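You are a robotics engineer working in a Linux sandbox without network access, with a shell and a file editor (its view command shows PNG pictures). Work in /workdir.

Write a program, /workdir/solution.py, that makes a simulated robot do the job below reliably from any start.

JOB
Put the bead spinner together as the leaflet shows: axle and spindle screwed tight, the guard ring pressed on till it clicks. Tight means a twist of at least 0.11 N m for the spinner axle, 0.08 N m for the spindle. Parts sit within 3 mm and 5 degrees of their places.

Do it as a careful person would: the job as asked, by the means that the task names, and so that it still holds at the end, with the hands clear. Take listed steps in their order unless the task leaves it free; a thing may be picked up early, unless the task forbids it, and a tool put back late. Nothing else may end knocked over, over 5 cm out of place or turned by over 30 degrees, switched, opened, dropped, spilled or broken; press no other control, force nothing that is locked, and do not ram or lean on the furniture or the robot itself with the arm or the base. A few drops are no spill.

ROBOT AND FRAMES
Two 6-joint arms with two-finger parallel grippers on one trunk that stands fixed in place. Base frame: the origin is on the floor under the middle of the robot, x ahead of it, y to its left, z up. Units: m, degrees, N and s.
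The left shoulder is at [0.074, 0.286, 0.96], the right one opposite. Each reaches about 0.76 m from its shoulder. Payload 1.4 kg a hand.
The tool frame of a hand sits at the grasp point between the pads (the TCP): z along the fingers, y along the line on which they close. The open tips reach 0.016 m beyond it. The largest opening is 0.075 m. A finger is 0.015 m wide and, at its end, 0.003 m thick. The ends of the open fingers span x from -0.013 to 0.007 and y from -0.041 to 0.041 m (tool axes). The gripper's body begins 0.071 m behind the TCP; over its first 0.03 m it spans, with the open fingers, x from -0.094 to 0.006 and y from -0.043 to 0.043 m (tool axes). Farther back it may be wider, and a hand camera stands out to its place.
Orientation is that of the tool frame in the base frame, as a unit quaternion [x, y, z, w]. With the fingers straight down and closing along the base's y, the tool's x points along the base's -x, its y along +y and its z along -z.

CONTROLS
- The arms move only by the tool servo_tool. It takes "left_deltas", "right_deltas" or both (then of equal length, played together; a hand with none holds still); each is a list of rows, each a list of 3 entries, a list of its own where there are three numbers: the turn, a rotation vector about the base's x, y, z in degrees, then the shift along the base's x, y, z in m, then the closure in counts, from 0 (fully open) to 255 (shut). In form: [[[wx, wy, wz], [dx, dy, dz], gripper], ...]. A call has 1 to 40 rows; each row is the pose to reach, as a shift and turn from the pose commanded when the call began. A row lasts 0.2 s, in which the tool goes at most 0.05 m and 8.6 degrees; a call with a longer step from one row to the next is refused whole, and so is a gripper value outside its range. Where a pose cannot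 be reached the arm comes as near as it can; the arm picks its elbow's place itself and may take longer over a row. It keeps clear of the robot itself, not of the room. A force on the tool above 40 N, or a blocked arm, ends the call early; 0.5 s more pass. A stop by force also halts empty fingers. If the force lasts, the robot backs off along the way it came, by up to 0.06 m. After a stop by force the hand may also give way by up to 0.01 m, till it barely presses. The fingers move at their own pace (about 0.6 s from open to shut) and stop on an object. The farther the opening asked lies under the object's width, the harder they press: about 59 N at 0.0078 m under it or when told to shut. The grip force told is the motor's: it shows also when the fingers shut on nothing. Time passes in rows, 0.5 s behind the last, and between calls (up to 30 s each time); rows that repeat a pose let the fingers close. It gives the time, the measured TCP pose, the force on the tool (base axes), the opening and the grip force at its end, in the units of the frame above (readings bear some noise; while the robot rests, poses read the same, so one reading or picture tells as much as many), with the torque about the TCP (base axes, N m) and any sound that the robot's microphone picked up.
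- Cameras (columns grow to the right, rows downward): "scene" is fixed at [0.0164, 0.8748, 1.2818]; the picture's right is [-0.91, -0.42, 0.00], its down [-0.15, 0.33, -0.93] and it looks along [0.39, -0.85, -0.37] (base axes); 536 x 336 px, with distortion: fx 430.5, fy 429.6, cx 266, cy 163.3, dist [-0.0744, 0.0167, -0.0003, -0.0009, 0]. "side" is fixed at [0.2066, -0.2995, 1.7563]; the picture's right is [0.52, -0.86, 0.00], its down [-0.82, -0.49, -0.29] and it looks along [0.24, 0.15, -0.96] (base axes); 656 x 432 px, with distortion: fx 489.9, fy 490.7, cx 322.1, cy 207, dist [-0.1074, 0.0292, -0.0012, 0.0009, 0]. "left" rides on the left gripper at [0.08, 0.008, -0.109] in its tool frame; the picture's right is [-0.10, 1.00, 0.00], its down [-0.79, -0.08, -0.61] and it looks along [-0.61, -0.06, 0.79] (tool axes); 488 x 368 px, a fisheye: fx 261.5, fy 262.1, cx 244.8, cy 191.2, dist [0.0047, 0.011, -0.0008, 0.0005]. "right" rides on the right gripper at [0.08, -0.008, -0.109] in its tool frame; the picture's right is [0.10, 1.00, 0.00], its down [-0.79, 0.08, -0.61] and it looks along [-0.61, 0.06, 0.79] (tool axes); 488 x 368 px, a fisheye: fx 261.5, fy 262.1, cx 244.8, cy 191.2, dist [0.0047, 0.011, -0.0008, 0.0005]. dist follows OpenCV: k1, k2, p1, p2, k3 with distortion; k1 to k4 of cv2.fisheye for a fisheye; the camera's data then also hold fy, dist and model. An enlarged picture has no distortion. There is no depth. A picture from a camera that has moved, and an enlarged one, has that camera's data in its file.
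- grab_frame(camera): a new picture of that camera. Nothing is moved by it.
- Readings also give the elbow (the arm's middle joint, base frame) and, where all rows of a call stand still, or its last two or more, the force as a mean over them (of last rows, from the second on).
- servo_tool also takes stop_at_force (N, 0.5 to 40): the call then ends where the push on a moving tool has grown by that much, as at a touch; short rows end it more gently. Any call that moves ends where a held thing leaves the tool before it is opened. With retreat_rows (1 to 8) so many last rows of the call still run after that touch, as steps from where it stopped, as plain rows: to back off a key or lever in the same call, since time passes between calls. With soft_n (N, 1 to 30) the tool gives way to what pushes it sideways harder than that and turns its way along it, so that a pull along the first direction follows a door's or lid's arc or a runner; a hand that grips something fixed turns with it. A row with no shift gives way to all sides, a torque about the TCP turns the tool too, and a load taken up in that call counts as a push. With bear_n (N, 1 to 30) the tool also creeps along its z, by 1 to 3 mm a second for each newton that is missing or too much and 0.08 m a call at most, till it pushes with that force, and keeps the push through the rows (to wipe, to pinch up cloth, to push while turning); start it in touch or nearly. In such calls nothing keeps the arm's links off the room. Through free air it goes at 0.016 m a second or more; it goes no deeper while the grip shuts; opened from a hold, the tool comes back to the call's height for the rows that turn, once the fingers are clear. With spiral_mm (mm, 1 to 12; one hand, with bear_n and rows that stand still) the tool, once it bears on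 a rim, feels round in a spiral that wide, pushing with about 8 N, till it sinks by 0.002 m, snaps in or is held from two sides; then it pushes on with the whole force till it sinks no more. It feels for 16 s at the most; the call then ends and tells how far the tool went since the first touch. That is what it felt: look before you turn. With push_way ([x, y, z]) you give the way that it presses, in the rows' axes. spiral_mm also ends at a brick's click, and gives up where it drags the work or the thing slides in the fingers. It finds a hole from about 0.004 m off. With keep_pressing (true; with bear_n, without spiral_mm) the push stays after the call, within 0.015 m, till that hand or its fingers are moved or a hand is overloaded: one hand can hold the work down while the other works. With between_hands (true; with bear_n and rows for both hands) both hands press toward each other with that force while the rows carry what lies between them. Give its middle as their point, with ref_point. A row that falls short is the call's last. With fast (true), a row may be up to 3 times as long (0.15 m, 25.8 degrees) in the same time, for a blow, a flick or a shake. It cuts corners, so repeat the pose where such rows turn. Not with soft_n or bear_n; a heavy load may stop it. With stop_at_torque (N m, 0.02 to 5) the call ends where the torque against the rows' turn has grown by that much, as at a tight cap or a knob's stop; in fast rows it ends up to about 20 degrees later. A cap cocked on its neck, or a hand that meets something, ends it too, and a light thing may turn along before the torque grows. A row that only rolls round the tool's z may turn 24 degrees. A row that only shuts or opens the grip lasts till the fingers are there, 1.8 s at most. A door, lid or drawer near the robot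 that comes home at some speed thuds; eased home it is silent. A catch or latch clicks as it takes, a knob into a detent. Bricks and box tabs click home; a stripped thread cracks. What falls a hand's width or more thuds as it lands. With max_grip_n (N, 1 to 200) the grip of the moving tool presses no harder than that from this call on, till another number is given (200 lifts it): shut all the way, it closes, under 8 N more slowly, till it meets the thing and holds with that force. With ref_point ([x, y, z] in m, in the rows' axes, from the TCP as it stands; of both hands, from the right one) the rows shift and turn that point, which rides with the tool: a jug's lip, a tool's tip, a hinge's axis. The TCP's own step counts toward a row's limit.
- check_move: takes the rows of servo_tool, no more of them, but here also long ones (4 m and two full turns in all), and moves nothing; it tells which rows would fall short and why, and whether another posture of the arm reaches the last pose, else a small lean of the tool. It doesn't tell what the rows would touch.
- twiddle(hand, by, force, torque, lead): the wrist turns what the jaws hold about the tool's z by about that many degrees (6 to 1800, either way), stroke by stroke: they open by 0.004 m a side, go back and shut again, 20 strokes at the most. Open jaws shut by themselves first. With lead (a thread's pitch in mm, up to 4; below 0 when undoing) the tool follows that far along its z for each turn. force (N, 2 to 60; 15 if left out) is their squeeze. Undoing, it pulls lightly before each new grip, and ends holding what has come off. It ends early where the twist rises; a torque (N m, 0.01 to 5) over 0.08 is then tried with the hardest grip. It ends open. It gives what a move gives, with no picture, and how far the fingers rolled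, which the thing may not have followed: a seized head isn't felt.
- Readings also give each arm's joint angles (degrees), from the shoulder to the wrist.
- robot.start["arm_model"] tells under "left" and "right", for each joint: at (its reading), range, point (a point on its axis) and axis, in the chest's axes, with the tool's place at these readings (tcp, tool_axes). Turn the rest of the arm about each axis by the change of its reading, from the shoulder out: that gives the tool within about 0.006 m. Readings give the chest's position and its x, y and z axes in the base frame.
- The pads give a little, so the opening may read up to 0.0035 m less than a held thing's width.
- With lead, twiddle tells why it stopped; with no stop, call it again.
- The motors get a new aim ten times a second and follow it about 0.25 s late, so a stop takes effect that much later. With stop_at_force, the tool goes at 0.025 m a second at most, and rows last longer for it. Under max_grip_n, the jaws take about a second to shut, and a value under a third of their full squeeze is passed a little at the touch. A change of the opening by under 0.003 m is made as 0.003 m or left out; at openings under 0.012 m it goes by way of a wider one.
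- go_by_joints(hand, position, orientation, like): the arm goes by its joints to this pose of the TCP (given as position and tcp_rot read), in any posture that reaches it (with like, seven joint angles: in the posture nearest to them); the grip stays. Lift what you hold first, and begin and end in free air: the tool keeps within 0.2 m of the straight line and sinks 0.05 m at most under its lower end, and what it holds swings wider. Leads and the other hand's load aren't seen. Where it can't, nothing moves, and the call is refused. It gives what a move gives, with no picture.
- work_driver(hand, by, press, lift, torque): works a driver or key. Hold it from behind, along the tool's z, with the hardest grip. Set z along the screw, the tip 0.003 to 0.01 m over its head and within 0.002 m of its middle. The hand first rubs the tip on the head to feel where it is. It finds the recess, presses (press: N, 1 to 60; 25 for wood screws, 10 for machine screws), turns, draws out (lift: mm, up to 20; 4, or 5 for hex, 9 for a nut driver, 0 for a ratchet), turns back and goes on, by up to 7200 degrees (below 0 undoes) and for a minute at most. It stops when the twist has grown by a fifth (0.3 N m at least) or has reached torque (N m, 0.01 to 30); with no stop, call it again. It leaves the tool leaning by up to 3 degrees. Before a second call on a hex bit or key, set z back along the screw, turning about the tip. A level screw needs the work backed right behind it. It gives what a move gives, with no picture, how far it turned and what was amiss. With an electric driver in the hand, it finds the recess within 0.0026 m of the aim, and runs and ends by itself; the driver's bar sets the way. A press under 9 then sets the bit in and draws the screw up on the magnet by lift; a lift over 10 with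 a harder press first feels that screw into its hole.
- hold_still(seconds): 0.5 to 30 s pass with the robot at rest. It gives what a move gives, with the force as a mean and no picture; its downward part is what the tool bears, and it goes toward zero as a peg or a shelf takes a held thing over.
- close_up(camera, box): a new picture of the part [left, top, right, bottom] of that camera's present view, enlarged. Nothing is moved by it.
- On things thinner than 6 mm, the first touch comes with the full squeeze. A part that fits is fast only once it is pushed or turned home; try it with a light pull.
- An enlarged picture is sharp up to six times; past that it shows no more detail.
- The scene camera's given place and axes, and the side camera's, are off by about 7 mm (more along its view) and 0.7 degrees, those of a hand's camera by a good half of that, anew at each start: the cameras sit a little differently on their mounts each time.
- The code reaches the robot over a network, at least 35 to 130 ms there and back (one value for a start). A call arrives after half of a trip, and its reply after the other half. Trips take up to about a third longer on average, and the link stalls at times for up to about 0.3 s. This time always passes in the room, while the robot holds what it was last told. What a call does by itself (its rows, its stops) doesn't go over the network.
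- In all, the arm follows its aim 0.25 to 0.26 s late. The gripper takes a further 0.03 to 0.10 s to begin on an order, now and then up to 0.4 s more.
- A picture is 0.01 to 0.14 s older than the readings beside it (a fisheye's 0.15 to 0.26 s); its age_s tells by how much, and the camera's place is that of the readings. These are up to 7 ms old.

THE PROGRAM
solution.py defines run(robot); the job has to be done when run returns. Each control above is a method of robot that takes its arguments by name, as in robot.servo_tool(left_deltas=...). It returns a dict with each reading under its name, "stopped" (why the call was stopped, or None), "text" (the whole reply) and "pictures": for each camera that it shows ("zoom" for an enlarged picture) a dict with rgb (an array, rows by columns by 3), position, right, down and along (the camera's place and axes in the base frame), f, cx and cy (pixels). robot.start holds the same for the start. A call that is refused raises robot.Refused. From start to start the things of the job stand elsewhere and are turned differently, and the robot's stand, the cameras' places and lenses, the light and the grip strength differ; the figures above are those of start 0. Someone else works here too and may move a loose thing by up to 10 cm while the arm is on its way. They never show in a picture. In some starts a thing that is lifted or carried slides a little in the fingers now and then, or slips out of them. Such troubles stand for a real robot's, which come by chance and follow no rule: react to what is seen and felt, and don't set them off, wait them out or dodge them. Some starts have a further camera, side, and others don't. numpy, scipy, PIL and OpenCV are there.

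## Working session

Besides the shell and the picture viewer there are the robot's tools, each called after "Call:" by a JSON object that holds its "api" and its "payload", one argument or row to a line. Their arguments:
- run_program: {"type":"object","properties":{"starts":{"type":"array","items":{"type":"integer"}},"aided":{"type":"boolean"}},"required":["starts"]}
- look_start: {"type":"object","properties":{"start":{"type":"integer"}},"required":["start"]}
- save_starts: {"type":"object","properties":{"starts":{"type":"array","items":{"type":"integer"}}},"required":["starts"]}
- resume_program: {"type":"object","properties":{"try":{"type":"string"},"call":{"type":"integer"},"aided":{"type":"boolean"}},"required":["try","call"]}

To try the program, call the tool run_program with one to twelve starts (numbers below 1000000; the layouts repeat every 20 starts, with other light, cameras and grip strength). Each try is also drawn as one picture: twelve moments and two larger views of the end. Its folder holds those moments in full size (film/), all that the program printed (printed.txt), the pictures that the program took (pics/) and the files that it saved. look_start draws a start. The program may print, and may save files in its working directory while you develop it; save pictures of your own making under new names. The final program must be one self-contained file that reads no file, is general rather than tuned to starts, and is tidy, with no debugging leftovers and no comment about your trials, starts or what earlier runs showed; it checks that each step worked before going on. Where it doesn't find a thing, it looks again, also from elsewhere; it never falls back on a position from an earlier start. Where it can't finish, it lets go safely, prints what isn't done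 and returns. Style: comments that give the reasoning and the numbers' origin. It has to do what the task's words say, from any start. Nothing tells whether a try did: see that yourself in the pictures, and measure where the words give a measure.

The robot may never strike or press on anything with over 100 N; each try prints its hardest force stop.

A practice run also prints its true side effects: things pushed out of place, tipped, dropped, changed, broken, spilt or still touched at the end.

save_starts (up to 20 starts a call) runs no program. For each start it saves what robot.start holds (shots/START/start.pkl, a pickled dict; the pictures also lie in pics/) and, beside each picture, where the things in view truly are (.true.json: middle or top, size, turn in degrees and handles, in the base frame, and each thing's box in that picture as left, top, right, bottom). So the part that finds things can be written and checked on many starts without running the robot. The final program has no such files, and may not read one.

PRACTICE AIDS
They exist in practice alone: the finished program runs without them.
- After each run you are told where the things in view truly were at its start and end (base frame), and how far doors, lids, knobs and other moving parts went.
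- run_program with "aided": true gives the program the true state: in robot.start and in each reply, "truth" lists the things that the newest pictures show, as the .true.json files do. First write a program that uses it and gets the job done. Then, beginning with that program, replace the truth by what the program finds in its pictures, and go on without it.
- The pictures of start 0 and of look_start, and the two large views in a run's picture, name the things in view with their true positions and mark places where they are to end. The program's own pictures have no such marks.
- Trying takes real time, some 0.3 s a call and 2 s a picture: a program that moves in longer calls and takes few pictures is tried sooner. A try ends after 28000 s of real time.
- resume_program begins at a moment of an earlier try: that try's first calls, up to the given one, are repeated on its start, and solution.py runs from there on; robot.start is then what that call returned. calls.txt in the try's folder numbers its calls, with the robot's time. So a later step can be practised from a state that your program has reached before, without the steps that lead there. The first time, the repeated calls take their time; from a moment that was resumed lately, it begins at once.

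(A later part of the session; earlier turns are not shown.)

Call:
{"api": "run_program", "payload": {
  "starts": [300,301,302,303,304,305,306,307,308,309,310,311],
  "aided": false
}}

```text
start 300: the program ran to its end; ended at 1179 s after 572 calls; force stops 0; side effects: none; picture: runs/063_start300/film.png
truly, at the start (base frame, m): spinner foot middle [0.55, -0.082, 0.75], turned -90.0 degrees; ball bearing middle [0.482, -0.247, 0.768], turned 85.0 degrees; ball bearing middle [0.398, -0.24, 0.768], turned 85.0 degrees; spacer sleeve middle [0.44, -0.244, 0.773], turned 85.0 degrees; spinner bowl middle [0.546, 0.103, 0.77], turned 86.0 degrees; beading needle middle [0.569, -0.257, 0.796], turned 105.0 degrees; spinner axle middle [0.556, -0.364, 0.753], turned 120.0 degrees; guard ring middle [0.397, 0.102, 0.752], turned 81.0 degrees; spindle middle [0.393, -0.148, 0.75], turned 144.0 degrees; brake cheek middle [0.458, -0.545, 0.774], turned -87.0 degrees; seed bead dish middle [0.433, -0.67, 0.753], turned 90.0 degrees; brake cheek middle [0.458, -0.465, 0.774], turned -93.0 degrees; plain cheek middle [0.528, -0.545, 0.771], turned -94.0 degrees; plain cheek middle [0.528, -0.465, 0.771], turned -86.0 degrees; warp spool middle [0.433, -0.87, 0.758], turned 90.0 degrees; coil bridge middle [0.603, -0.535, 0.779], turned -3.0 degrees
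truly, at the end (base frame, m): spinner foot middle [0.545, -0.083, 0.75], turned -90.0 degrees; ball bearing middle [0.546, -0.06, 0.8], turned 67.0 degrees; ball bearing middle [0.545, -0.06, 0.778], turned 156.0 degrees; spacer sleeve middle [0.545, -0.06, 0.789], turned 156.0 degrees; spinner bowl middle [0.546, -0.059, 0.803], turned 3.0 degrees; beading needle middle [0.552, -0.146, 0.797], turned -90.0 degrees; spinner axle middle [0.545, -0.06, 0.779], turned 179.0 degrees; guard ring middle [0.546, -0.059, 0.814], turned 25.0 degrees; spindle middle [0.546, -0.059, 0.858], turned -173.0 degrees; brake cheek middle [0.458, -0.465, 0.774], turned -93.0 degrees; brake cheek middle [0.458, -0.545, 0.774], turned -87.0 degrees; plain cheek middle [0.528, -0.465, 0.771], turned -86.0 degrees; plain cheek middle [0.528, -0.545, 0.771], turned -94.0 degrees; peg block middle [0.489, -0.248, 0.755], turned -95.0 degrees; seed bead dish middle [0.433, -0.67, 0.753], turned 90.0 degrees; coil bridge middle [0.603, -0.425, 0.779], turned 3.0 degrees
Trouble: stopped in row 5 (left hand): the held thing left the tool; the commanded pose is now the measured one
Trouble: the spindle is not where it should be
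The bead spinner is put together.

start 301: the program ran to its end; ended at 1147 s after 607 calls; force stops 0; side effects: none; picture: runs/063_start301/film.png
truly, at the start (base frame, m): spinner foot middle [0.51, -0.037, 0.75], turned -86.0 degrees; ball bearing middle [0.461, -0.223, 0.768], turned 81.0 degrees; ball bearing middle [0.378, -0.21, 0.768], turned 81.0 degrees; spacer sleeve middle [0.419, -0.217, 0.773], turned 81.0 degrees; spinner bowl middle [0.519, 0.177, 0.77], turned 93.0 degrees; beading needle middle [0.547, -0.238, 0.796], turned 101.0 degrees; spinner axle middle [0.395, 0.003, 0.753], turned 45.0 degrees; guard ring middle [0.392, 0.118, 0.752], turned 91.0 degrees; spindle middle [0.367, -0.086, 0.75], turned -91.0 degrees; peg block middle [0.467, -0.224, 0.755], turned -99.0 degrees; brake cheek middle [0.408, -0.415, 0.774], turned -93.0 degrees; plain cheek middle [0.478, -0.415, 0.771], turned -86.0 degrees; coil bridge middle [0.553, -0.375, 0.779], turned 3.0 degrees; brake cheek middle [0.408, -0.495, 0.774], turned -87.0 degrees; leaflet middle [0.696, -0.055, 0.873], turned -89.0 degrees; plain cheek middle [0.478, -0.495, 0.771], turned -94.0 degrees
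truly, at the end (base frame, m): spinner foot middle [0.5, -0.033, 0.75], turned -93.0 degrees; ball bearing middle [0.501, -0.01, 0.8], turned 100.0 degrees; ball bearing middle [0.501, -0.01, 0.778], turned -57.0 degrees; spacer sleeve middle [0.501, -0.01, 0.789], turned -61.0 degrees; spinner bowl middle [0.501, -0.01, 0.803], turned 108.0 degrees; beading needle middle [0.504, -0.096, 0.797], turned -93.0 degrees; spinner axle middle [0.501, -0.01, 0.779], turned 168.0 degrees; guard ring middle [0.501, -0.01, 0.814], turned 36.0 degrees; spindle middle [0.501, -0.01, 0.858], turned 168.0 degrees; brake cheek middle [0.408, -0.415, 0.774], turned -93.0 degrees; brake cheek middle [0.408, -0.495, 0.774], turned -87.0 degrees; plain cheek middle [0.478, -0.415, 0.771], turned -86.0 degrees; plain cheek middle [0.478, -0.495, 0.771], turned -94.0 degrees; seed bead dish middle [0.383, -0.62, 0.753], turned 90.0 degrees; peg block middle [0.463, -0.223, 0.755], turned -99.0 degrees; coil bridge middle [0.553, -0.375, 0.779], turned 3.0 degrees
The bead spinner is put together.

start 302: the program ran to its end; ended at 1327 s after 682 calls; force stops 0; side effects: none; picture: runs/063_start302/film.png
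truly, at the start (base frame, m): spinner foot middle [0.369, -0.037, 0.75], turned -72.0 degrees; ball bearing middle [0.358, -0.206, 0.768], turned 94.0 degrees; ball bearing middle [0.274, -0.211, 0.768], turned 94.0 degrees; spacer sleeve middle [0.316, -0.209, 0.773], turned 94.0 degrees; spinner bowl middle [0.431, 0.178, 0.77], turned 86.0 degrees; beading needle middle [0.445, -0.203, 0.796], turned 114.0 degrees; spinner axle middle [0.324, -0.274, 0.753], turned 11.0 degrees; guard ring middle [0.287, 0.155, 0.752], turned 90.0 degrees; spindle middle [0.237, -0.042, 0.75], turned 90.0 degrees; peg block middle [0.364, -0.206, 0.755], turned -86.0 degrees; coil bridge middle [0.453, -0.375, 0.779], turned 3.0 degrees; brake cheek middle [0.308, -0.415, 0.774], turned -93.0 degrees; plain cheek middle [0.378, -0.415, 0.771], turned -86.0 degrees; brake cheek middle [0.308, -0.495, 0.774], turned -87.0 degrees; plain cheek middle [0.378, -0.495, 0.771], turned -94.0 degrees; leaflet middle [0.597, -0.02, 0.873], turned -90.0 degrees
truly, at the end (base frame, m): spinner foot middle [0.358, -0.033, 0.75], turned -81.0 degrees; ball bearing middle [0.355, -0.01, 0.8], turned 0.0 degrees; ball bearing middle [0.355, -0.01, 0.778], turned -17.0 degrees; spacer sleeve middle [0.355, -0.01, 0.789], turned 30.0 degrees; spinner bowl middle [0.354, -0.01, 0.803], turned -85.0 degrees; beading needle middle [0.375, -0.094, 0.797], turned -79.0 degrees; spinner axle middle [0.355, -0.01, 0.779], turned 132.0 degrees; guard ring middle [0.354, -0.01, 0.814], turned -24.0 degrees; spindle middle [0.354, -0.01, 0.858], turned 66.0 degrees; brake cheek middle [0.308, -0.415, 0.774], turned -93.0 degrees; brake cheek middle [0.308, -0.495, 0.774], turned -87.0 degrees;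 plain cheek middle [0.378, -0.415, 0.771], turned -86.0 degrees; plain cheek middle [0.378, -0.495, 0.771], turned -94.0 degrees; coil bridge middle [0.453, -0.375, 0.779], turned 3.0 degrees; coil bridge middle [0.453, -0.485, 0.779], turned -3.0 degrees; seed bead dish middle [0.283, -0.62, 0.753], turned 90.0 degrees
Trouble: the needle does not go in
The bead spinner is put together.

start 303: the program ran to its end; ended at 1141 s after 571 calls; force stops 0; side effects: none; picture: runs/063_start303/film.png
truly, at the start (base frame, m): spinner foot middle [0.446, -0.145, 0.75], turned -85.0 degrees; ball bearing middle [0.412, -0.28, 0.768], turned 90.0 degrees; ball bearing middle [0.328, -0.28, 0.768], turned 90.0 degrees; spacer sleeve middle [0.37, -0.28, 0.773], turned 90.0 degrees; spinner bowl middle [0.483, 0.038, 0.77], turned 89.0 degrees; beading needle middle [0.499, -0.282, 0.796], turned 110.0 degrees; spinner axle middle [0.291, -0.169, 0.753], turned -137.0 degrees; guard ring middle [0.339, 0.061, 0.752], turned 100.0 degrees; spindle middle [0.367, -0.385, 0.75], turned -109.0 degrees; brake cheek middle [0.358, -0.515, 0.774], turned -93.0 degrees; peg block middle [0.418, -0.28, 0.755], turned -90.0 degrees; plain cheek middle [0.428, -0.515, 0.771], turned -86.0 degrees; coil bridge middle [0.503, -0.475, 0.779], turned 3.0 degrees; brake cheek middle [0.358, -0.595, 0.774], turned -87.0 degrees; plain cheek middle [0.428, -0.595, 0.771], turned -94.0 degrees; coil bridge middle [0.503, -0.585, 0.779], turned -3.0 degrees
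truly, at the end (base frame, m): spinner foot middle [0.441, -0.143, 0.75], turned -85.0 degrees; ball bearing middle [0.439, -0.12, 0.8], turned 49.0 degrees; ball bearing middle [0.439, -0.12, 0.778], turned 5.0 degrees; spacer sleeve middle [0.439, -0.12, 0.789], turned 140.0 degrees; spinner bowl middle [0.439, -0.12, 0.803], turned 8.0 degrees; beading needle middle [0.454, -0.205, 0.797], turned -86.0 degrees; spinner axle middle [0.439, -0.12, 0.779], turned -152.0 degrees; guard ring middle [0.439, -0.12, 0.814], turned -31.0 degrees; spindle middle [0.439, -0.12, 0.858], turned 149.0 degrees; brake cheek middle [0.358, -0.515, 0.774], turned -93.0 degrees; brake cheek middle [0.358, -0.595, 0.774], turned -87.0 degrees; plain cheek middle [0.428, -0.515, 0.771], turned -86.0 degrees; peg block middle [0.417, -0.281, 0.755], turned -90.0 degrees; plain cheek middle [0.428, -0.595, 0.771], turned -94.0 degrees; coil bridge middle [0.503, -0.475, 0.779], turned 3.0 degrees; coil bridge middle [0.503, -0.585, 0.779], turned -3.0 degrees
Trouble: stopped in row 13 (right hand): the held thing left the tool; the commanded pose is now the measured one
The bead spinner is put together.

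start 304: the program ran to its end; ended at 1216 s after 607 calls; force stops 0; side effects: none; picture: runs/063_start304/film.png
truly, at the start (base frame, m): spinner foot middle [0.536, -0.102, 0.75], turned -92.0 degrees; ball bearing middle [0.512, -0.23, 0.768], turned 90.0 degrees; ball bearing middle [0.428, -0.23, 0.768], turned 90.0 degrees; spacer sleeve middle [0.47, -0.23, 0.773], turned 90.0 degrees; spinner bowl middle [0.567, 0.113, 0.77], turned 92.0 degrees; beading needle middle [0.599, -0.232, 0.796], turned 110.0 degrees; spinner axle middle [0.484, -0.325, 0.753], turned -15.0 degrees; guard ring middle [0.441, 0.07, 0.752], turned 86.0 degrees; spindle middle [0.388, -0.294, 0.75], turned 162.0 degrees; peg block middle [0.518, -0.23, 0.755], turned -90.0 degrees; brake cheek middle [0.458, -0.465, 0.774], turned -93.0 degrees; plain cheek middle [0.528, -0.465, 0.771], turned -86.0 degrees; brake cheek middle [0.458, -0.545, 0.774], turned -87.0 degrees; coil bridge middle [0.603, -0.425, 0.779], turned 3.0 degrees; plain cheek middle [0.528, -0.545, 0.771], turned -94.0 degrees; coil bridge middle [0.603, -0.535, 0.779], turned -3.0 degrees
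truly, at the end (base frame, m): spinner foot middle [0.532, -0.097, 0.75], turned -94.0 degrees; ball bearing middle [0.533, -0.074, 0.801], turned 165.0 degrees; ball bearing middle [0.533, -0.074, 0.778], turned 145.0 degrees; spacer sleeve middle [0.533, -0.074, 0.789], turned 156.0 degrees; spinner bowl middle [0.567, 0.113, 0.77], turned 92.0 degrees; beading needle middle [0.599, -0.232, 0.796], turned 110.0 degrees; spinner axle middle [0.533, -0.074, 0.779], turned 171.0 degrees; guard ring middle [0.441, 0.07, 0.752], turned 86.0 degrees; spindle middle [0.45, -0.33, 0.75], turned 101.0 degrees; brake cheek middle [0.458, -0.465, 0.774], turned -93.0 degrees; brake cheek middle [0.458, -0.545, 0.774], turned -87.0 degrees; plain cheek middle [0.528, -0.465, 0.771], turned -86.0 degrees; plain cheek middle [0.528, -0.545, 0.771], turned -94.0 degrees; seed bead dish middle [0.433, -0.67, 0.753], turned 90.0 degrees; peg block middle [0.518, -0.23, 0.755], turned -90.0 degrees; coil bridge middle [0.603, -0.425, 0.779], turned 3.0 degrees
Trouble: the axle is not where it should be
Trouble: stopped in row 6 (right hand): the held thing left the tool; the commanded pose is now the measured one
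Trouble: the right hand has met something
Trouble: the spindle is not to be seen
Trouble: the right hand has met something
Trouble: the spindle is not to be seen
Trouble: the spindle is not to be seen
Trouble: the right hand has met something
Trouble: the spindle is not to be seen
Trouble: the spindle is not to be seen
Trouble: the right hand has met something
Trouble: the spindle is not to be seen
Trouble: the spindle is not to be seen
Not done: lay the spindle ready; set the bowl on; press the guard ring on; screw the spindle on; stand the needle in the foot

start 305: the program ran to its end; ended at 1161 s after 582 calls; force stops 0; side effects: none; picture: runs/063_start305/film.png
truly, at the start (base frame, m): spinner foot middle [0.514, -0.072, 0.75], turned -90.0 degrees; ball bearing middle [0.456, -0.271, 0.768], turned 95.0 degrees; ball bearing middle [0.372, -0.279, 0.768], turned 95.0 degrees; spacer sleeve middle [0.414, -0.275, 0.773], turned 95.0 degrees; spinner bowl middle [0.514, 0.104, 0.77], turned 89.0 degrees; beading needle middle [0.543, -0.266, 0.796], turned 115.0 degrees; spinner axle middle [0.422, -0.192, 0.753], turned 69.0 degrees; guard ring middle [0.365, -0.006, 0.752], turned 52.0 degrees; spindle middle [0.336, -0.152, 0.75], turned 118.0 degrees; peg block middle [0.462, -0.271, 0.755], turned -85.0 degrees; brake cheek middle [0.408, -0.465, 0.774], turned -93.0 degrees; plain cheek middle [0.478, -0.465, 0.771], turned -86.0 degrees; coil bridge middle [0.553, -0.425, 0.779], turned 3.0 degrees; brake cheek middle [0.408, -0.545, 0.774], turned -87.0 degrees; plain cheek middle [0.478, -0.545, 0.771], turned -94.0 degrees; coil bridge middle [0.553, -0.535, 0.779], turned -3.0 degrees
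truly, at the end (base frame, m): spinner foot middle [0.507, -0.068, 0.75], turned -93.0 degrees; ball bearing middle [0.508, -0.045, 0.8], turned 179.0 degrees; ball bearing middle [0.508, -0.045, 0.778], turned 67.0 degrees; spacer sleeve middle [0.508, -0.045, 0.789], turned 22.0 degrees; spinner bowl middle [0.508, -0.045, 0.803], turned 66.0 degrees; beading needle middle [0.511, -0.131, 0.797], turned -94.0 degrees; spinner axle middle [0.508, -0.045, 0.779], turned -164.0 degrees; guard ring middle [0.508, -0.045, 0.814], turned -33.0 degrees; spindle middle [0.508, -0.045, 0.858], turned 146.0 degrees; brake cheek middle [0.408, -0.465, 0.774], turned -93.0 degrees; brake cheek middle [0.408, -0.545, 0.774], turned -87.0 degrees; plain cheek middle [0.478, -0.465, 0.771], turned -86.0 degrees; plain cheek middle [0.478, -0.545, 0.771], turned -94.0 degrees; peg block middle [0.463, -0.27, 0.755], turned -85.0 degrees; seed bead dish middle [0.383, -0.67, 0.753], turned 90.0 degrees; coil bridge middle [0.553, -0.425, 0.779], turned 3.0 degrees
The bead spinner is put together.

start 306: the program ran to its end; ended at 1126 s after 544 calls; force stops 0; side effects: none; picture: runs/063_start306/film.png
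truly, at the start (base frame, m): spinner foot middle [0.404, -0.105, 0.75], turned -87.0 degrees; ball bearing middle [0.362, -0.273, 0.768], turned 89.0 degrees; ball bearing middle [0.278, -0.271, 0.768], turned 89.0 degrees; spacer sleeve middle [0.32, -0.272, 0.773], turned 89.0 degrees; spinner bowl middle [0.357, 0.07, 0.77], turned 99.0 degrees; beading needle middle [0.45, -0.276, 0.796], turned 109.0 degrees; spinner axle middle [0.283, -0.22, 0.75], turned 40.0 degrees; guard ring middle [0.268, -0.085, 0.752], turned 91.0 degrees; spindle middle [0.417, -0.387, 0.75], turned -169.0 degrees; brake cheek middle [0.308, -0.515, 0.774], turned -93.0 degrees; plain cheek middle [0.378, -0.515, 0.771], turned -86.0 degrees; coil bridge middle [0.453, -0.475, 0.779], turned 3.0 degrees; brake cheek middle [0.308, -0.595, 0.774], turned -87.0 degrees; plain cheek middle [0.378, -0.595, 0.771], turned -94.0 degrees; coil bridge middle [0.453, -0.585, 0.779], turned -3.0 degrees; peg block middle [0.368, -0.273, 0.755], turned -91.0 degrees
truly, at the end (base frame, m): spinner foot middle [0.399, -0.102, 0.75], turned -89.0 degrees; ball bearing middle [0.399, -0.079, 0.8], turned 23.0 degrees; ball bearing middle [0.399, -0.079, 0.778], turned -121.0 degrees; spacer sleeve middle [0.399, -0.079, 0.789], turned -166.0 degrees; spinner bowl middle [0.399, -0.079, 0.803], turned -24.0 degrees; beading needle middle [0.407, -0.166, 0.797], turned -91.0 degrees; spinner axle middle [0.399, -0.079, 0.779], turned 140.0 degrees; guard ring middle [0.399, -0.079, 0.814], turned -62.0 degrees; spindle middle [0.399, -0.079, 0.858], turned 154.0 degrees; brake cheek middle [0.308, -0.515, 0.774], turned -93.0 degrees; plain cheek middle [0.378, -0.515, 0.771], turned -86.0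 degrees; brake cheek middle [0.308, -0.595, 0.774], turned -87.0 degrees; peg block middle [0.368, -0.274, 0.755], turned -91.0 degrees; coil bridge middle [0.453, -0.475, 0.779], turned 3.0 degrees; plain cheek middle [0.378, -0.595, 0.771], turned -94.0 degrees; coil bridge middle [0.453, -0.585, 0.779], turned -3.0 degrees
The bead spinner is put together.

start 307: the program ran to its end; ended at 909 s after 497 calls; force stops 0; side effects: none; picture: runs/063_start307/film.png
truly, at the start (base frame, m): spinner foot middle [0.512, 0.094, 0.75], turned 95.0 degrees; ball bearing middle [0.437, -0.063, 0.768], turned 84.0 degrees; ball bearing middle [0.354, -0.054, 0.768], turned 84.0 degrees; spacer sleeve middle [0.395, -0.059, 0.773], turned 84.0 degrees; spinner bowl middle [0.518, 0.249, 0.77], turned 91.0 degrees; beading needle middle [0.524, -0.076, 0.796], turned 104.0 degrees; spinner axle middle [0.373, -0.147, 0.753], turned 137.0 degrees; guard ring middle [0.372, 0.268, 0.752], turned -113.0 degrees; spindle middle [0.365, 0.063, 0.75], turned 177.0 degrees; brake cheek middle [0.408, -0.395, 0.774], turned -87.0 degrees; seed bead dish middle [0.383, -0.52, 0.753], turned 90.0 degrees; brake cheek middle [0.408, -0.315, 0.774], turned -93.0 degrees; plain cheek middle [0.478, -0.395, 0.771], turned -94.0 degrees; plain cheek middle [0.478, -0.315, 0.771], turned -86.0 degrees; coil bridge middle [0.553, -0.385, 0.779], turned -3.0 degrees; coil bridge middle [0.553, -0.275, 0.779], turned 3.0 degrees
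truly, at the end (base frame, m): spinner foot middle [0.515, 0.098, 0.75], turned 93.0 degrees; ball bearing middle [0.516, 0.075, 0.8], turned 133.0 degrees; ball bearing middle [0.516, 0.075, 0.778], turned 86.0 degrees; spacer sleeve middle [0.516, 0.075, 0.789], turned 87.0 degrees; spinner bowl middle [0.516, 0.075, 0.803], turned 126.0 degrees; beading needle middle [0.521, -0.076, 0.796], turned 104.0 degrees; spinner axle middle [0.516, 0.075, 0.779], turned -162.0 degrees; guard ring middle [0.516, 0.075, 0.814], turned -85.0 degrees; spindle middle [0.516, 0.075, 0.864], turned 135.0 degrees; brake cheek middle [0.408, -0.395, 0.774], turned -87.0 degrees; brake cheek middle [0.408, -0.315, 0.774], turned -93.0 degrees; seed bead dish middle [0.383, -0.52, 0.753], turned 90.0 degrees; plain cheek middle [0.478, -0.395, 0.771], turned -94.0 degrees; plain cheek middle [0.478, -0.315, 0.771], turned -86.0 degrees; coil bridge middle [0.553, -0.385, 0.779], turned -3.0 degrees; coil bridge middle [0.553, -0.275, 0.779], turned 3.0 degrees
Trouble: the spindle is not where it should be
Trouble: the spindle is not where it should be
Trouble: the spindle is not where it should be
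Trouble: the spindle is not where it should be
Trouble: the spindle is not where it should be
Trouble: the spindle is not where it should be
Trouble: the spindle is not where it should be
Trouble: the spindle is not where it should be
Not done: screw the spindle on; stand the needle in the foot

start 308: the program ran to its end; ended at 1143 s after 590 calls; force stops 0; side effects: none; picture: runs/063_start308/film.png
truly, at the start (base frame, m): spinner foot middle [0.562, 0.007, 0.75], turned -93.0 degrees; ball bearing middle [0.511, -0.12, 0.768], turned 91.0 degrees; ball bearing middle [0.427, -0.121, 0.768], turned 91.0 degrees; spacer sleeve middle [0.469, -0.121, 0.773], turned 91.0 degrees; spinner bowl middle [0.577, 0.226, 0.77], turned 88.0 degrees; beading needle middle [0.599, -0.121, 0.796], turned 111.0 degrees; spinner axle middle [0.516, -0.21, 0.753], turned -39.0 degrees; guard ring middle [0.45, 0.169, 0.752], turned 89.0 degrees; spindle middle [0.428, 0.061, 0.75], turned 167.0 degrees; brake cheek middle [0.458, -0.445, 0.774], turned -87.0 degrees; brake cheek middle [0.458, -0.365, 0.774], turned -93.0 degrees; seed bead dish middle [0.433, -0.57, 0.753], turned 90.0 degrees; plain cheek middle [0.528, -0.445, 0.771], turned -94.0 degrees; plain cheek middle [0.528, -0.365, 0.771], turned -86.0 degrees; peg block middle [0.517, -0.12, 0.755], turned -89.0 degrees; coil bridge middle [0.603, -0.435, 0.779], turned -3.0 degrees
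truly, at the end (base frame, m): spinner foot middle [0.56, 0.009, 0.75], turned -97.0 degrees; ball bearing middle [0.562, 0.032, 0.8], turned 107.0 degrees; ball bearing middle [0.562, 0.032, 0.778], turned -158.0 degrees; spacer sleeve middle [0.562, 0.032, 0.789], turned -160.0 degrees; spinner bowl middle [0.562, 0.032, 0.803], turned 43.0 degrees; beading needle middle [0.559, -0.054, 0.797], turned -98.0 degrees; spinner axle middle [0.563, 0.032, 0.779], turned -157.0 degrees; guard ring middle [0.562, 0.032, 0.814], turned -53.0 degrees; spindle middle [0.562, 0.032, 0.858], turned -3.0 degrees; brake cheek middle [0.458, -0.445, 0.774], turned -87.0 degrees; brake cheek middle [0.458, -0.365, 0.774], turned -93.0 degrees; seed bead dish middle [0.433, -0.57, 0.753], turned 90.0 degrees; plain cheek middle [0.528, -0.445, 0.771], turned -94.0 degrees; plain cheek middle [0.528, -0.365, 0.771], turned -86.0 degrees; coil bridge middle [0.603, -0.435, 0.779], turned -3.0 degrees; coil bridge middle [0.603, -0.325, 0.779], turned 3.0 degrees
Trouble: the hand has no room to put the axle in
Trouble: the hand has no room to put the axle in
The bead spinner is put together.

start 309: the program ran to its end; ended at 1547 s after 786 calls; force stops 0; side effects: none; picture: runs/063_start309/film.png
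truly, at the start (base frame, m): spinner foot middle [0.49, 0.054, 0.75], turned -90.0 degrees; ball bearing middle [0.462, -0.08, 0.768], turned 90.0 degrees; ball bearing middle [0.378, -0.08, 0.768], turned 90.0 degrees; spacer sleeve middle [0.42, -0.08, 0.773], turned 90.0 degrees; spinner bowl middle [0.508, 0.263, 0.77], turned 80.0 degrees; beading needle middle [0.549, -0.082, 0.796], turned 110.0 degrees; spinner axle middle [0.404, -0.172, 0.753], turned -36.0 degrees; guard ring middle [0.365, 0.217, 0.752], turned -173.0 degrees; spindle middle [0.381, -0.004, 0.75], turned -123.0 degrees; peg block middle [0.468, -0.08, 0.755], turned -90.0 degrees; brake cheek middle [0.408, -0.315, 0.774], turned -93.0 degrees; plain cheek middle [0.478, -0.315, 0.771], turned -86.0 degrees; brake cheek middle [0.408, -0.395, 0.774], turned -87.0 degrees; coil bridge middle [0.553, -0.275, 0.779], turned 3.0 degrees; plain cheek middle [0.478, -0.395, 0.771], turned -94.0 degrees; coil bridge middle [0.553, -0.385, 0.779], turned -3.0 degrees
truly, at the end (base frame, m): spinner foot middle [0.488, 0.058, 0.75], turned -93.0 degrees; ball bearing middle [0.489, 0.08, 0.8], turned 18.0 degrees; ball bearing middle [0.489, 0.08, 0.778], turned 19.0 degrees; spacer sleeve middle [0.489, 0.08, 0.789], turned 18.0 degrees; spinner bowl middle [0.489, 0.081, 0.803], turned -95.0 degrees; beading needle middle [0.492, -0.006, 0.797], turned -92.0 degrees; spinner axle middle [0.489, 0.081, 0.779], turned 167.0 degrees; guard ring middle [0.489, 0.081, 0.814], turned 129.0 degrees; spindle middle [0.489, 0.081, 0.858], turned 74.0 degrees; brake cheek middle [0.408, -0.395, 0.774], turned -87.0 degrees; seed bead dish middle [0.383, -0.52, 0.753], turned 90.0 degrees; brake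 cheek middle [0.408, -0.315, 0.774], turned -93.0 degrees; plain cheek middle [0.478, -0.395, 0.771], turned -94.0 degrees; plain cheek middle [0.478, -0.315, 0.771], turned -86.0 degrees; coil bridge middle [0.553, -0.385, 0.779], turned -3.0 degrees; warp spool middle [0.383, -0.72, 0.758], turned 90.0 degrees
Trouble: stopped in row 5 (right hand): the held thing left the tool; the commanded pose is now the measured one
Trouble: stopped in row 9 (left hand): the held thing left the tool; the commanded pose is now the measured one
Trouble: the needle is not where it should be
The bead spinner is put together.

start 310: the program ran to its end; ended at 1133 s after 556 calls; force stops 0; side effects: none; picture: runs/063_start310/film.png
truly, at the start (base frame, m): spinner foot middle [0.464, -0.097, 0.75], turned -87.0 degrees; ball bearing middle [0.388, -0.274, 0.768], turned 91.0 degrees; ball bearing middle [0.304, -0.276, 0.768], turned 91.0 degrees; spacer sleeve middle [0.346, -0.275, 0.773], turned 91.0 degrees; spinner bowl middle [0.459, 0.086, 0.77], turned 88.0 degrees; beading needle middle [0.476, -0.275, 0.796], turned 111.0 degrees; spinner axle middle [0.336, -0.083, 0.753], turned -11.0 degrees; guard ring middle [0.331, 0.064, 0.752], turned -84.0 degrees; spindle middle [0.296, -0.159, 0.75], turned -178.0 degrees; peg block middle [0.394, -0.274, 0.755], turned -89.0 degrees; brake cheek middle [0.358, -0.465, 0.774], turned -93.0 degrees; plain cheek middle [0.428, -0.465, 0.771], turned -86.0 degrees; coil bridge middle [0.503, -0.425, 0.779], turned 3.0 degrees; brake cheek middle [0.358, -0.545, 0.774], turned -87.0 degrees; plain cheek middle [0.428, -0.545, 0.771], turned -94.0 degrees; coil bridge middle [0.503, -0.535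, 0.779], turned -3.0 degrees
truly, at the end (base frame, m): spinner foot middle [0.457, -0.096, 0.75], turned -93.0 degrees; ball bearing middle [0.459, -0.073, 0.8], turned -7.0 degrees; ball bearing middle [0.459, -0.073, 0.778], turned -5.0 degrees; spacer sleeve middle [0.459, -0.073, 0.789], turned 40.0 degrees; spinner bowl middle [0.459, -0.074, 0.803], turned -87.0 degrees; beading needle middle [0.461, -0.16, 0.797], turned -95.0 degrees; spinner axle middle [0.459, -0.073, 0.779], turned 162.0 degrees; guard ring middle [0.459, -0.074, 0.814], turned 146.0 degrees; spindle middle [0.459, -0.074, 0.858], turned 112.0 degrees; brake cheek middle [0.358, -0.465, 0.774], turned -93.0 degrees; brake cheek middle [0.358, -0.545, 0.774], turned -87.0 degrees; plain cheek middle [0.428, -0.465, 0.771], turned -86.0 degrees; plain cheek middle [0.428, -0.545, 0.771], turned -94.0 degrees; peg block middle [0.395, -0.272, 0.755], turned -88.0 degrees; coil bridge middle [0.503, -0.425, 0.779], turned 3.0 degrees; seed bead dish middle [0.333, -0.67, 0.753], turned 90.0 degrees
Trouble: the fingers may have taken what the bowl rests on as well
The bead spinner is put together.

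start 311: the program ran to its end; ended at 1177 s after 543 calls; force stops 0; side effects: none; picture: runs/063_start311/film.png
truly, at the start (base frame, m): spinner foot middle [0.417, -0.059, 0.75], turned -83.0 degrees; ball bearing middle [0.333, -0.209, 0.768], turned 93.0 degrees; ball bearing middle [0.249, -0.213, 0.768], turned 93.0 degrees; spacer sleeve middle [0.291, -0.211, 0.773], turned 93.0 degrees; spinner bowl middle [0.419, 0.128, 0.77], turned -89.0 degrees; beading needle middle [0.42, -0.207, 0.796], turned 113.0 degrees; spinner axle middle [0.277, -0.007, 0.753], turned -166.0 degrees; guard ring middle [0.291, 0.118, 0.752], turned 84.0 degrees; spindle middle [0.292, -0.095, 0.75], turned 106.0 degrees; peg block middle [0.339, -0.208, 0.755], turned -87.0 degrees; leaflet middle [0.597, -0.07, 0.873], turned -90.0 degrees; coil bridge middle [0.453, -0.425, 0.779], turned 3.0 degrees; brake cheek middle [0.308, -0.465, 0.774], turned -93.0 degrees; plain cheek middle [0.378, -0.465, 0.771], turned -86.0 degrees; brake cheek middle [0.308, -0.545, 0.774], turned -87.0 degrees; plain cheek middle [0.378, -0.545, 0.771], turned -94.0 degrees
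truly, at the end (base frame, m): spinner foot middle [0.408, -0.059, 0.75], turned -85.0 degrees; ball bearing middle [0.406, -0.036, 0.8], turned -5.0 degrees; ball bearing middle [0.406, -0.036, 0.778], turned -87.0 degrees; spacer sleeve middle [0.406, -0.036, 0.789], turned 41.0 degrees; spinner bowl middle [0.406, -0.036, 0.803], turned -174.0 degrees; beading needle middle [0.42, -0.122, 0.797], turned -88.0 degrees; spinner axle middle [0.406, -0.036, 0.779], turned -177.0 degrees; guard ring middle [0.406, -0.036, 0.814], turned -82.0 degrees; spindle middle [0.406, -0.036, 0.858], turned 76.0 degrees; brake cheek middle [0.308, -0.465, 0.774], turned -93.0 degrees; brake cheek middle [0.308, -0.545, 0.774], turned -87.0 degrees; plain cheek middle [0.378, -0.465, 0.771], turned -86.0 degrees; plain cheek middle [0.378, -0.545, 0.771], turned -94.0 degrees; coil bridge middle [0.453, -0.425, 0.779], turned 3.0 degrees; peg block middle [0.338, -0.209, 0.755], turned -87.0 degrees; coil bridge middle [0.453, -0.535, 0.779], turned -3.0 degrees
The bead spinner is put together.
```

View /workdir/runs/063_start304/film.png

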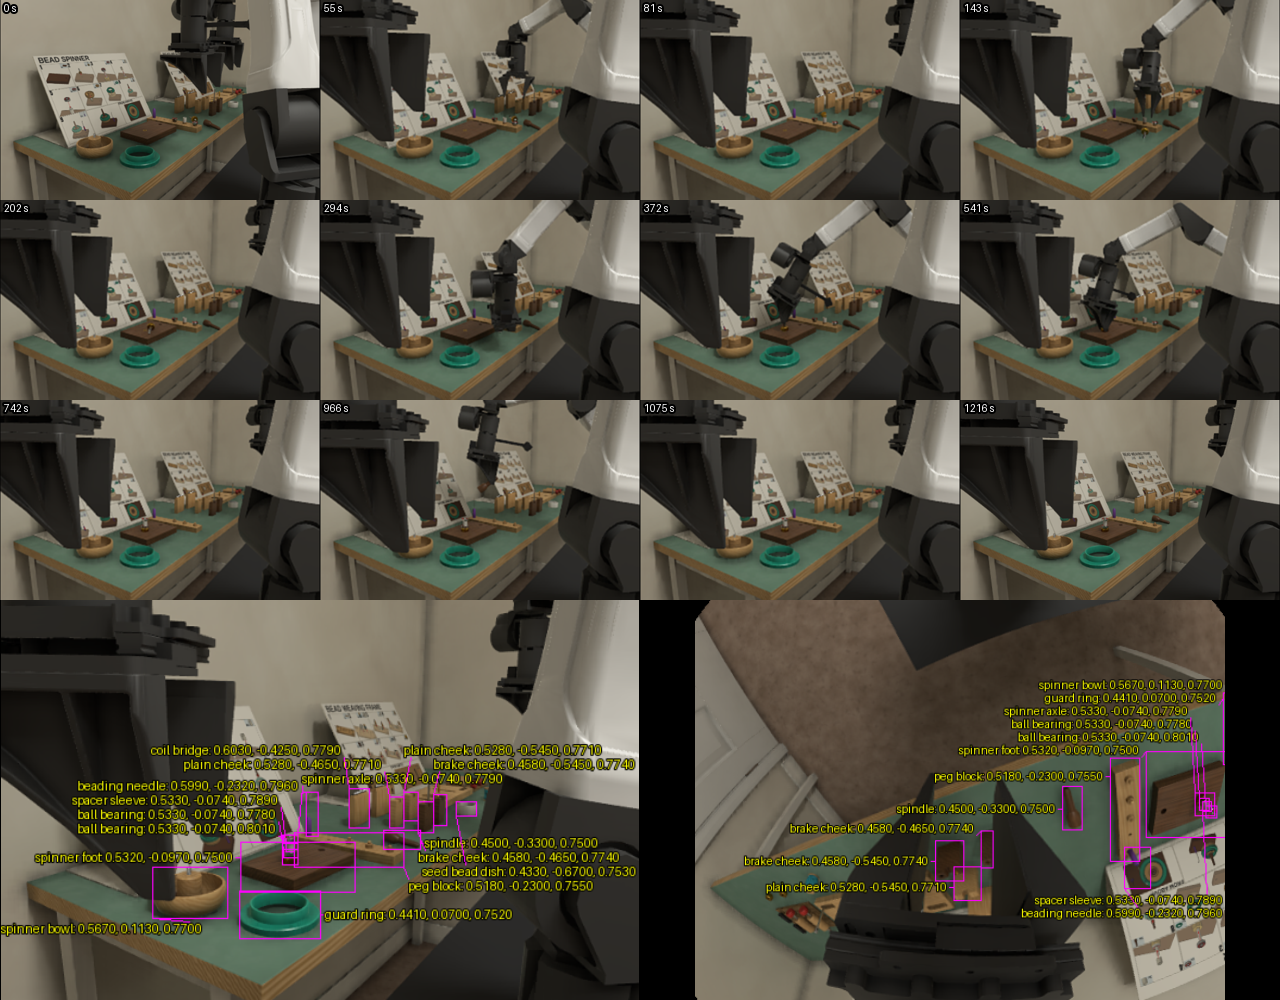

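View /workdir/runs/063_start307/film.png

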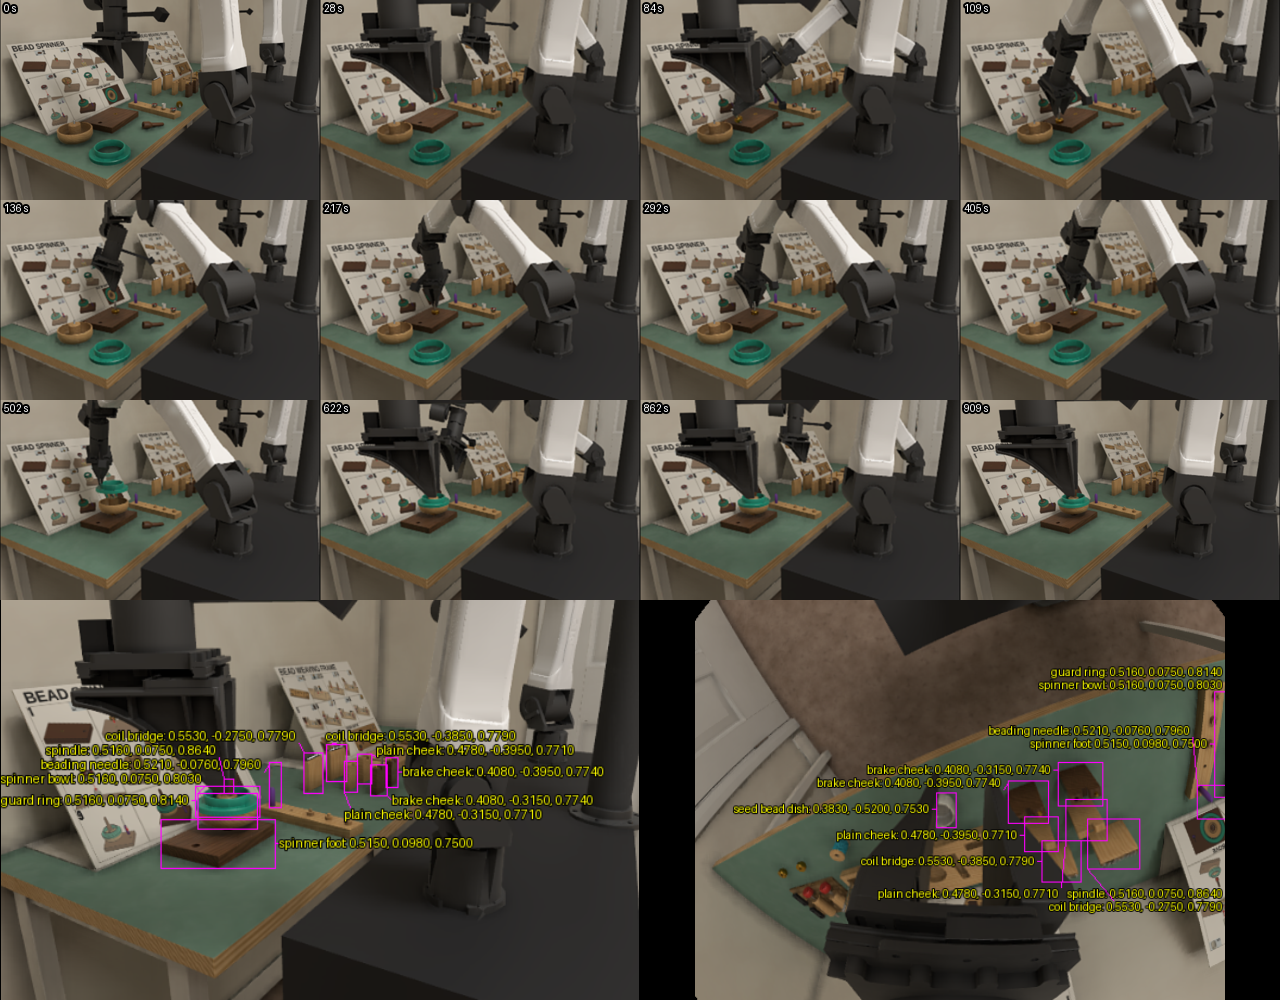

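```bash
cd /workdir; ls runs/063_start304 runs/063_start304/pics | head -30; ls runs/063_start304/pics | wc -l; head -c 1500 runs/063_start304/calls.txt; tail -30 runs/063_start307/calls.txt | cut -c1-200; grep -h "FOUND" runs/0[56]*_start{7,107,127,147,187,207,227}/log.txt | cut -c1-200
```

```text
runs/063_start304:
calls.txt
film
film.png
pics
printed.txt
solution.py

runs/063_start304/pics:
000_left.json
000_left.png
000_right.json
000_right.png
000_scene.json
000_scene.png
000_side.json
000_side.png
003_left.json
003_left.png
006_left.json
006_left.png
008_left.json
008_left.png
011_left.json
011_left.png
015_right.json
015_right.png
018_right.json
018_right.png
020_right.json
412
1 2.6 s servo_tool
2 4.8 s servo_tool
3 4.9 s grab_frame
4 8.5 s servo_tool
5 8.6 s grab_frame
6 11.7 s servo_tool
7 11.8 s grab_frame
8 14.0 s servo_tool
9 14.1 s grab_frame
10 19.4 s servo_tool
11 23.3 s servo_tool
12 23.3 s grab_frame
13 26.5 s servo_tool
14 26.6 s grab_frame
15 28.7 s servo_tool
16 28.8 s grab_frame
17 49.5 s servo_tool
18 49.6 s close_up
19 55.2 s servo_tool
20 55.3 s close_up
21 57.7 s servo_tool
22 60.3 s servo_tool
23 61.3 s servo_tool
24 61.4 s close_up
25 63.3 s servo_tool
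26 66.4 s servo_tool
27 71.0 s servo_tool
28 71.1 s grab_frame
29 74.3 s servo_tool
30 74.4 s grab_frame
31 76.6 s servo_tool
32 76.7 s grab_frame
33 80.9 s servo_tool
34 85.0 s servo_tool
35 85.1 s grab_frame
36 89.4 s servo_tool
37 89.5 s grab_frame
38 91.7 s servo_tool
39 91.7 s grab_frame
40 110.2 s servo_tool
41 110.2 s close_up
42 117.2 s servo_tool
43 119.0 s servo_tool
44 120.0 s servo_tool
45 120.1 s close_up
46 121.8 s servo_tool
47 121.8 s close_up
48 123.9 s servo_tool
49 125.7 s servo_tool
50 128.1 s servo_tool
51 134.1 s servo_tool
52 135.2 s servo_tool
53 137.2 s servo_tool
54 138.8 s servo_tool
55 140.8 s servo_tool
56 140.9 s close_up
57 143.1 s servo_tool
58 145.8 s servo_tool
59 146.8 s servo_tool
60 146.8 s close_up
61 148.6 s servo_tool
62 148.7 s close_up
63 150.8 s servo_tool
64 152.8 s servo_tool
65 155.4 s servo_tool
66 155.4 s close_up
67 162.0 s servo_tool
68 162.1 s grab_frame
69 162.3 s close_up
70 163.3 s servo_tool
71 164.3 s servo_tool
72 165.3 s se468 842.8 s grab_frame
469 845.9 s servo_tool
470 846.0 s grab_frame
471 848.8 s servo_tool
472 848.9 s grab_frame
473 851.8 s servo_tool
474 856.6 s servo_tool
475 856.7 s grab_frame
476 859.9 s servo_tool
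477 859.9 s grab_frame
478 862.1 s servo_tool
479 862.2 s grab_frame
480 870.1 s servo_tool
481 874.8 s servo_tool
482 874.9 s close_up
483 877.1 s servo_tool
484 879.9 s servo_tool
485 879.9 s grab_frame
486 883.1 s servo_tool
487 883.2 s grab_frame
488 886.0 s servo_tool
489 886.1 s grab_frame
490 889.8 s servo_tool
491 893.4 s servo_tool
492 893.5 s grab_frame
493 897.5 s servo_tool
494 897.5 s grab_frame
495 900.2 s servo_tool
496 900.4 s grab_frame
497 909.0 s servo_tool
  16   30.4 FOUND foot [510.1  95. ] 95 rack [440.  -62.7] axle (372, -147, 753, 118, 89) earing None sleeve (392, -57, 773, 0, 0) earing (433, -62, 768, 0, 0) bowl (516, 250, 769, 0, 0) d ring (368, 
  43   99.9 FOUND foot [510.9  97. ] 95 rack [441.7 -60.5] axle (373, -138, 753, 121, 89) earing (352, -51, 768, 0, 0) sleeve (392, -54, 773, 0, 0) earing (434, -61, 768, 0, 0) bowl (517, 252, 769, 0,
  16   32.0 FOUND foot [511.   93.5] 95 rack [442.2 -64.2] axle (373, -149, 753, 119, 89) earing None sleeve (393, -58, 773, 0, 0) earing (434, -64, 768, 0, 0) bowl (517, 249, 769, 0, 0) d ring (369, 
 158  385.4 FOUND foot [509.   96.9] 93 rack [440.6 -66.2] earing (351, -57, 768, 0, 0) sleeve (390, -58, 773, 0, 0) earing (434, -66, 768, 0, 0) bowl (516, 247, 769, 0, 0) d ring (369, 268, 752, 0, 0
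 610 1221.6 FOUND foot [507.5  97.1] 92 rack [406.5 187.2] needle None
  16   32.7 FOUND foot [511.   94.3] 95 rack [441.3 -63.7] axle (373, -147, 753, 119, 89) earing (351, -52, 768, 0, 0) sleeve (393, -56, 773, 0, 0) earing (435, -59, 768, 0, 0) bowl (516, 250, 769, 0,
  47  120.1 FOUND foot [510.1  94.1] 95 rack [439.6 -65.6] axle (365, -144, 750, -47, 104) earing (350, -50, 768, 0, 0) sleeve (391, -55, 773, 0, 0) earing (433, -59, 768, 0, 0) bowl (516, 250, 769, 0
  16   30.6 FOUND foot [510.1  95. ] 95 rack [441.2 -61.8] axle (371, -147, 753, 118, 89) earing None sleeve (392, -57, 773, 0, 0) earing (435, -61, 768, 0, 0) bowl (515, 250, 769, 0, 0) d ring (369, 
  37   90.8 FOUND foot [510.1  94.8] 94 rack [440.1 -63.6] axle (398, -198, 750, 114, 104) earing (349, -50, 768, 0, 0) sleeve (391, -56, 773, 0, 0) earing (433, -60, 768, 0, 0) bowl (516, 250, 769, 0
 207  465.8 FOUND foot [511.4  94.6] 91 rack [440.1 -65.3] earing (381, -41, 764, 0, 0) sleeve (392, -59, 773, 0, 0) earing (434, -64, 768, 0, 0) bowl (517, 248, 769, 0, 0) d ring (370, 270, 752, 0, 0
 242  614.7 FOUND foot [511.5  94. ] 91 rack [443.2 -65.9] earing (388, -43, 743, 0, 0) sleeve (392, -60, 773, 0, 0) earing None bowl (517, 247, 769, 0, 0) d ring (371, 269, 752, 0, 0) pindle (362, 63
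 353  852.7 FOUND foot [510.9  94.7] 91 rack [439.  -65.6] earing (433, -61, 768, 0, 0) bowl (517, 248, 769, 0, 0) d ring (370, 268, 752, 0, 0) pindle (362, 63, 749, -124, 96) needle (525, -77, 769, 0
 435 1025.4 FOUND foot [512.9  95.2] 91 rack [442.6 -65.3] bowl None d ring (372, 270, 752, 0, 0) pindle (364, 66, 749, -124, 96) needle (527, -74, 769, 0, 0)
 449 1062.1 FOUND foot [512.9  94.7] 91 rack [441.6 -64. ] bowl None d ring (372, 269, 752, 0, 0) pindle (362, 66, 749, -124, 96) needle (525, -68, 769, 0, 0)
 463 1099.3 FOUND foot [512.3  95.6] 91 rack [441.6 -64.4] bowl None d ring (371, 269, 752, 0, 0) pindle (363, 64, 749, -124, 96) needle (526, -76, 769, 0, 0)
 477 1135.3 FOUND foot [512.2  95.3] 91 rack [440.2 -64.5] bowl None d ring (371, 270, 752, 0, 0) pindle (361, 67, 749, -124, 96) needle (523, -70, 769, 0, 0)
 491 1173.2 FOUND foot [513.   92.5] 91 rack [441.8 -66.3] bowl None d ring (371, 267, 752, 0, 0) pindle (363, 66, 749, -124, 96) needle (525, -75, 769, 0, 0)
 505 1208.6 FOUND foot [512.4  94.1] 91 rack [442.  -65.9] bowl None d ring (372, 267, 752, 0, 0) pindle (364, 63, 749, -124, 96) needle (527, -77, 769, 0, 0)
 519 1244.3 FOUND foot [512.   94.2] 91 rack [440.4 -66. ] bowl None d ring (371, 269, 752, 0, 0) pindle (363, 65, 749, -124, 96) needle (527, -76, 769, 0, 0)
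 533 1278.2 FOUND foot [512.  94.] 91 rack [440.8 -64.7] bowl None d ring (370, 268, 752, 0, 0) pindle (363, 65, 749, -124, 96) needle (526, -75, 769, 0, 0)
 547 1313.9 FOUND foot [511.9  94.3] 91 rack [441.2 -65.6] bowl None d ring (371, 268, 752, 0, 0) pindle (363, 63, 749, -124, 96) needle (526, -77, 769, 0, 0)
 561 1348.2 FOUND foot [512.6  92.8] 91 rack [444.9 -68.7] bowl None d ring (371, 267, 752, 0, 0) pindle (363, 62, 749, -124, 96) needle (528, -78, 769, 0, 0)
 575 1381.8 FOUND foot [512.7  92.7] 91 rack [441.6 -66.4] bowl None d ring (370, 268, 752, 0, 0) pindle (362, 64, 749, -124, 96) needle (524, -75, 769, 0, 0)
 589 1416.3 FOUND foot [512.2  94.7] 91 rack [441.3 -65.5] bowl None d ring (370, 268, 752, 0, 0) pindle (362, 63, 749, -124, 96) needle (526, -77, 769, 0, 0)
 603 1451.9 FOUND foot [512.   94.1] 91 rack [439.6 -65.7] bowl None d ring (371, 269, 752, 0, 0) pindle (362, 63, 749, -124, 96) needle (527, -76, 769, 0, 0)
 617 1487.7 FOUND foot [512.8  92.4] 91 rack [441.4 -66.4] bowl None d ring (371, 269, 752, 0, 0) pindle (363, 65, 749, -124, 96) needle (525, -76, 769, 0, 0)
 631 1526.3 FOUND foot [512.3  93.8] 91 rack [441.4 -66.6] bowl None d ring (370, 267, 752, 0, 0) pindle (363, 61, 749, -124, 96) needle (526, -78, 769, 0, 0)
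 645 1564.5 FOUND foot [510.7  94.3] 92 rack [439.7 -66.1] bowl None d ring (368, 268, 752, 0, 0) pindle (361, 62, 749, -124, 96) needle (526, -77, 769, 0, 0)
  16   28.8 FOUND foot [510.7  94.5] 95 rack [441.  -62.8] axle (372, -146, 753, 117, 89) earing (351, -52, 770, 0, 0) sleeve (393, -57, 774, 0, 0) earing (434, -61, 770, 0, 0) bowl (516, 250, 769, 0,
  48  103.6 FOUND foot [510.4  94.4] 95 rack [439.4 -63.3] axle (389, -87, 762, 152, 42) earing (349, -50, 771, 0, 0) sleeve (391, -58, 776, 0, 0) earing (435, -64, 771, 0, 0) bowl (517, 250, 769, 0, 
  93  207.8 FOUND foot [510.   93.9] 95 rack [440.2 -63.1] axle (409, -192, 750, 105, 104) earing (350, -51, 770, 0, 0) sleeve (391, -56, 774, 0, 0) earing (432, -61, 770, 0, 0) bowl (517, 249, 769, 0
 125  290.4 FOUND foot [510.   93.7] 95 rack [438.8 -62.5] axle (455, -118, 749, 108, 104) earing (349, -52, 771, 0, 0) sleeve (391, -56, 775, 0, 0) earing (432, -61, 771, 0, 0) bowl (516, 249, 769, 0
 315  565.1 FOUND foot [509.4  93.3] 94 rack [439.5 -64.3] axle None earing (349, -51, 771, 0, 0) sleeve (391, -56, 775, 0, 0) earing (434, -65, 771, 0, 0) bowl (516, 250, 769, 0, 0) d ring (369, 271,
 392  662.6 FOUND foot [509.4  93.3] 94 rack [443.6 -74.9] axle None earing (354, -59, 769, 0, 0) sleeve (394, -65, 774, 0, 0) earing (434, -72, 769, 0, 0) bowl (516, 249, 769, 0, 0) d ring (369, 273,
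  16   28.8 FOUND foot [511.   94.1] 95 rack [441.9 -63.5] axle (374, -146, 753, 115, 89) earing (351, -54, 770, 0, 0) sleeve (393, -58, 774, 0, 0) earing (436, -62, 770, 0, 0) bowl (516, 250, 769, 0,
  52  108.7 FOUND foot [510.3  94.3] 95 rack [439.  -64.5] axle (405, -95, 751, 103, 89) earing (349, -50, 771, 0, 0) sleeve (391, -56, 776, 0, 0) earing (434, -65, 771, 0, 0) bowl (517, 250, 769, 0, 
 103  226.2 FOUND foot [510.1  94. ] 95 rack [440.2 -63.5] axle (432, -106, 761, -117, 41) earing (350, -50, 770, 0, 0) sleeve (391, -57, 774, 0, 0) earing (433, -61, 770, 0, 0) bowl (517, 249, 769, 0
  16   29.0 FOUND foot [510.3  93.8] 95 rack [440.9 -63.1] axle (373, -149, 753, 118, 89) earing (353, -54, 770, 0, 0) sleeve (393, -57, 775, 0, 0) earing (435, -61, 770, 0, 0) bowl (515, 249, 769, 0,
  50  101.8 FOUND foot [510.2  93.2] 95 rack [440.7 -65.2] axle (333, -132, 749, 71, 104) earing (349, -52, 771, 0, 0) sleeve (392, -59, 776, 0, 0) earing (433, -63, 771, 0, 0) bowl (516, 248, 769, 0,
 233  498.7 FOUND foot [508.7  98.7] 92 rack [440.  -63.9] earing (490, 37, 764, 0, 0) sleeve (393, -57, 774, 0, 0) earing (434, -62, 770, 0, 0) bowl (517, 249, 769, 0, 0) d ring (370, 270, 752, 0, 0)
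 378  725.9 FOUND foot [508.8  97.8] 91 rack [439.5 -62.7] bowl (524, 252, 766, 0, 0) d ring (370, 269, 752, 0, 0) pindle (362, 64, 749, -124, 96) needle (521, -71, 772, 0, 0)
 488  898.2 FOUND foot [508.2  98.1] 91 rack [440.2 -63.6] pindle (388, 2, 747, -99, 97) needle (523, -73, 772, 0, 0)grep: runs/0[56]*_start7/log.txt: No such file or directory
```

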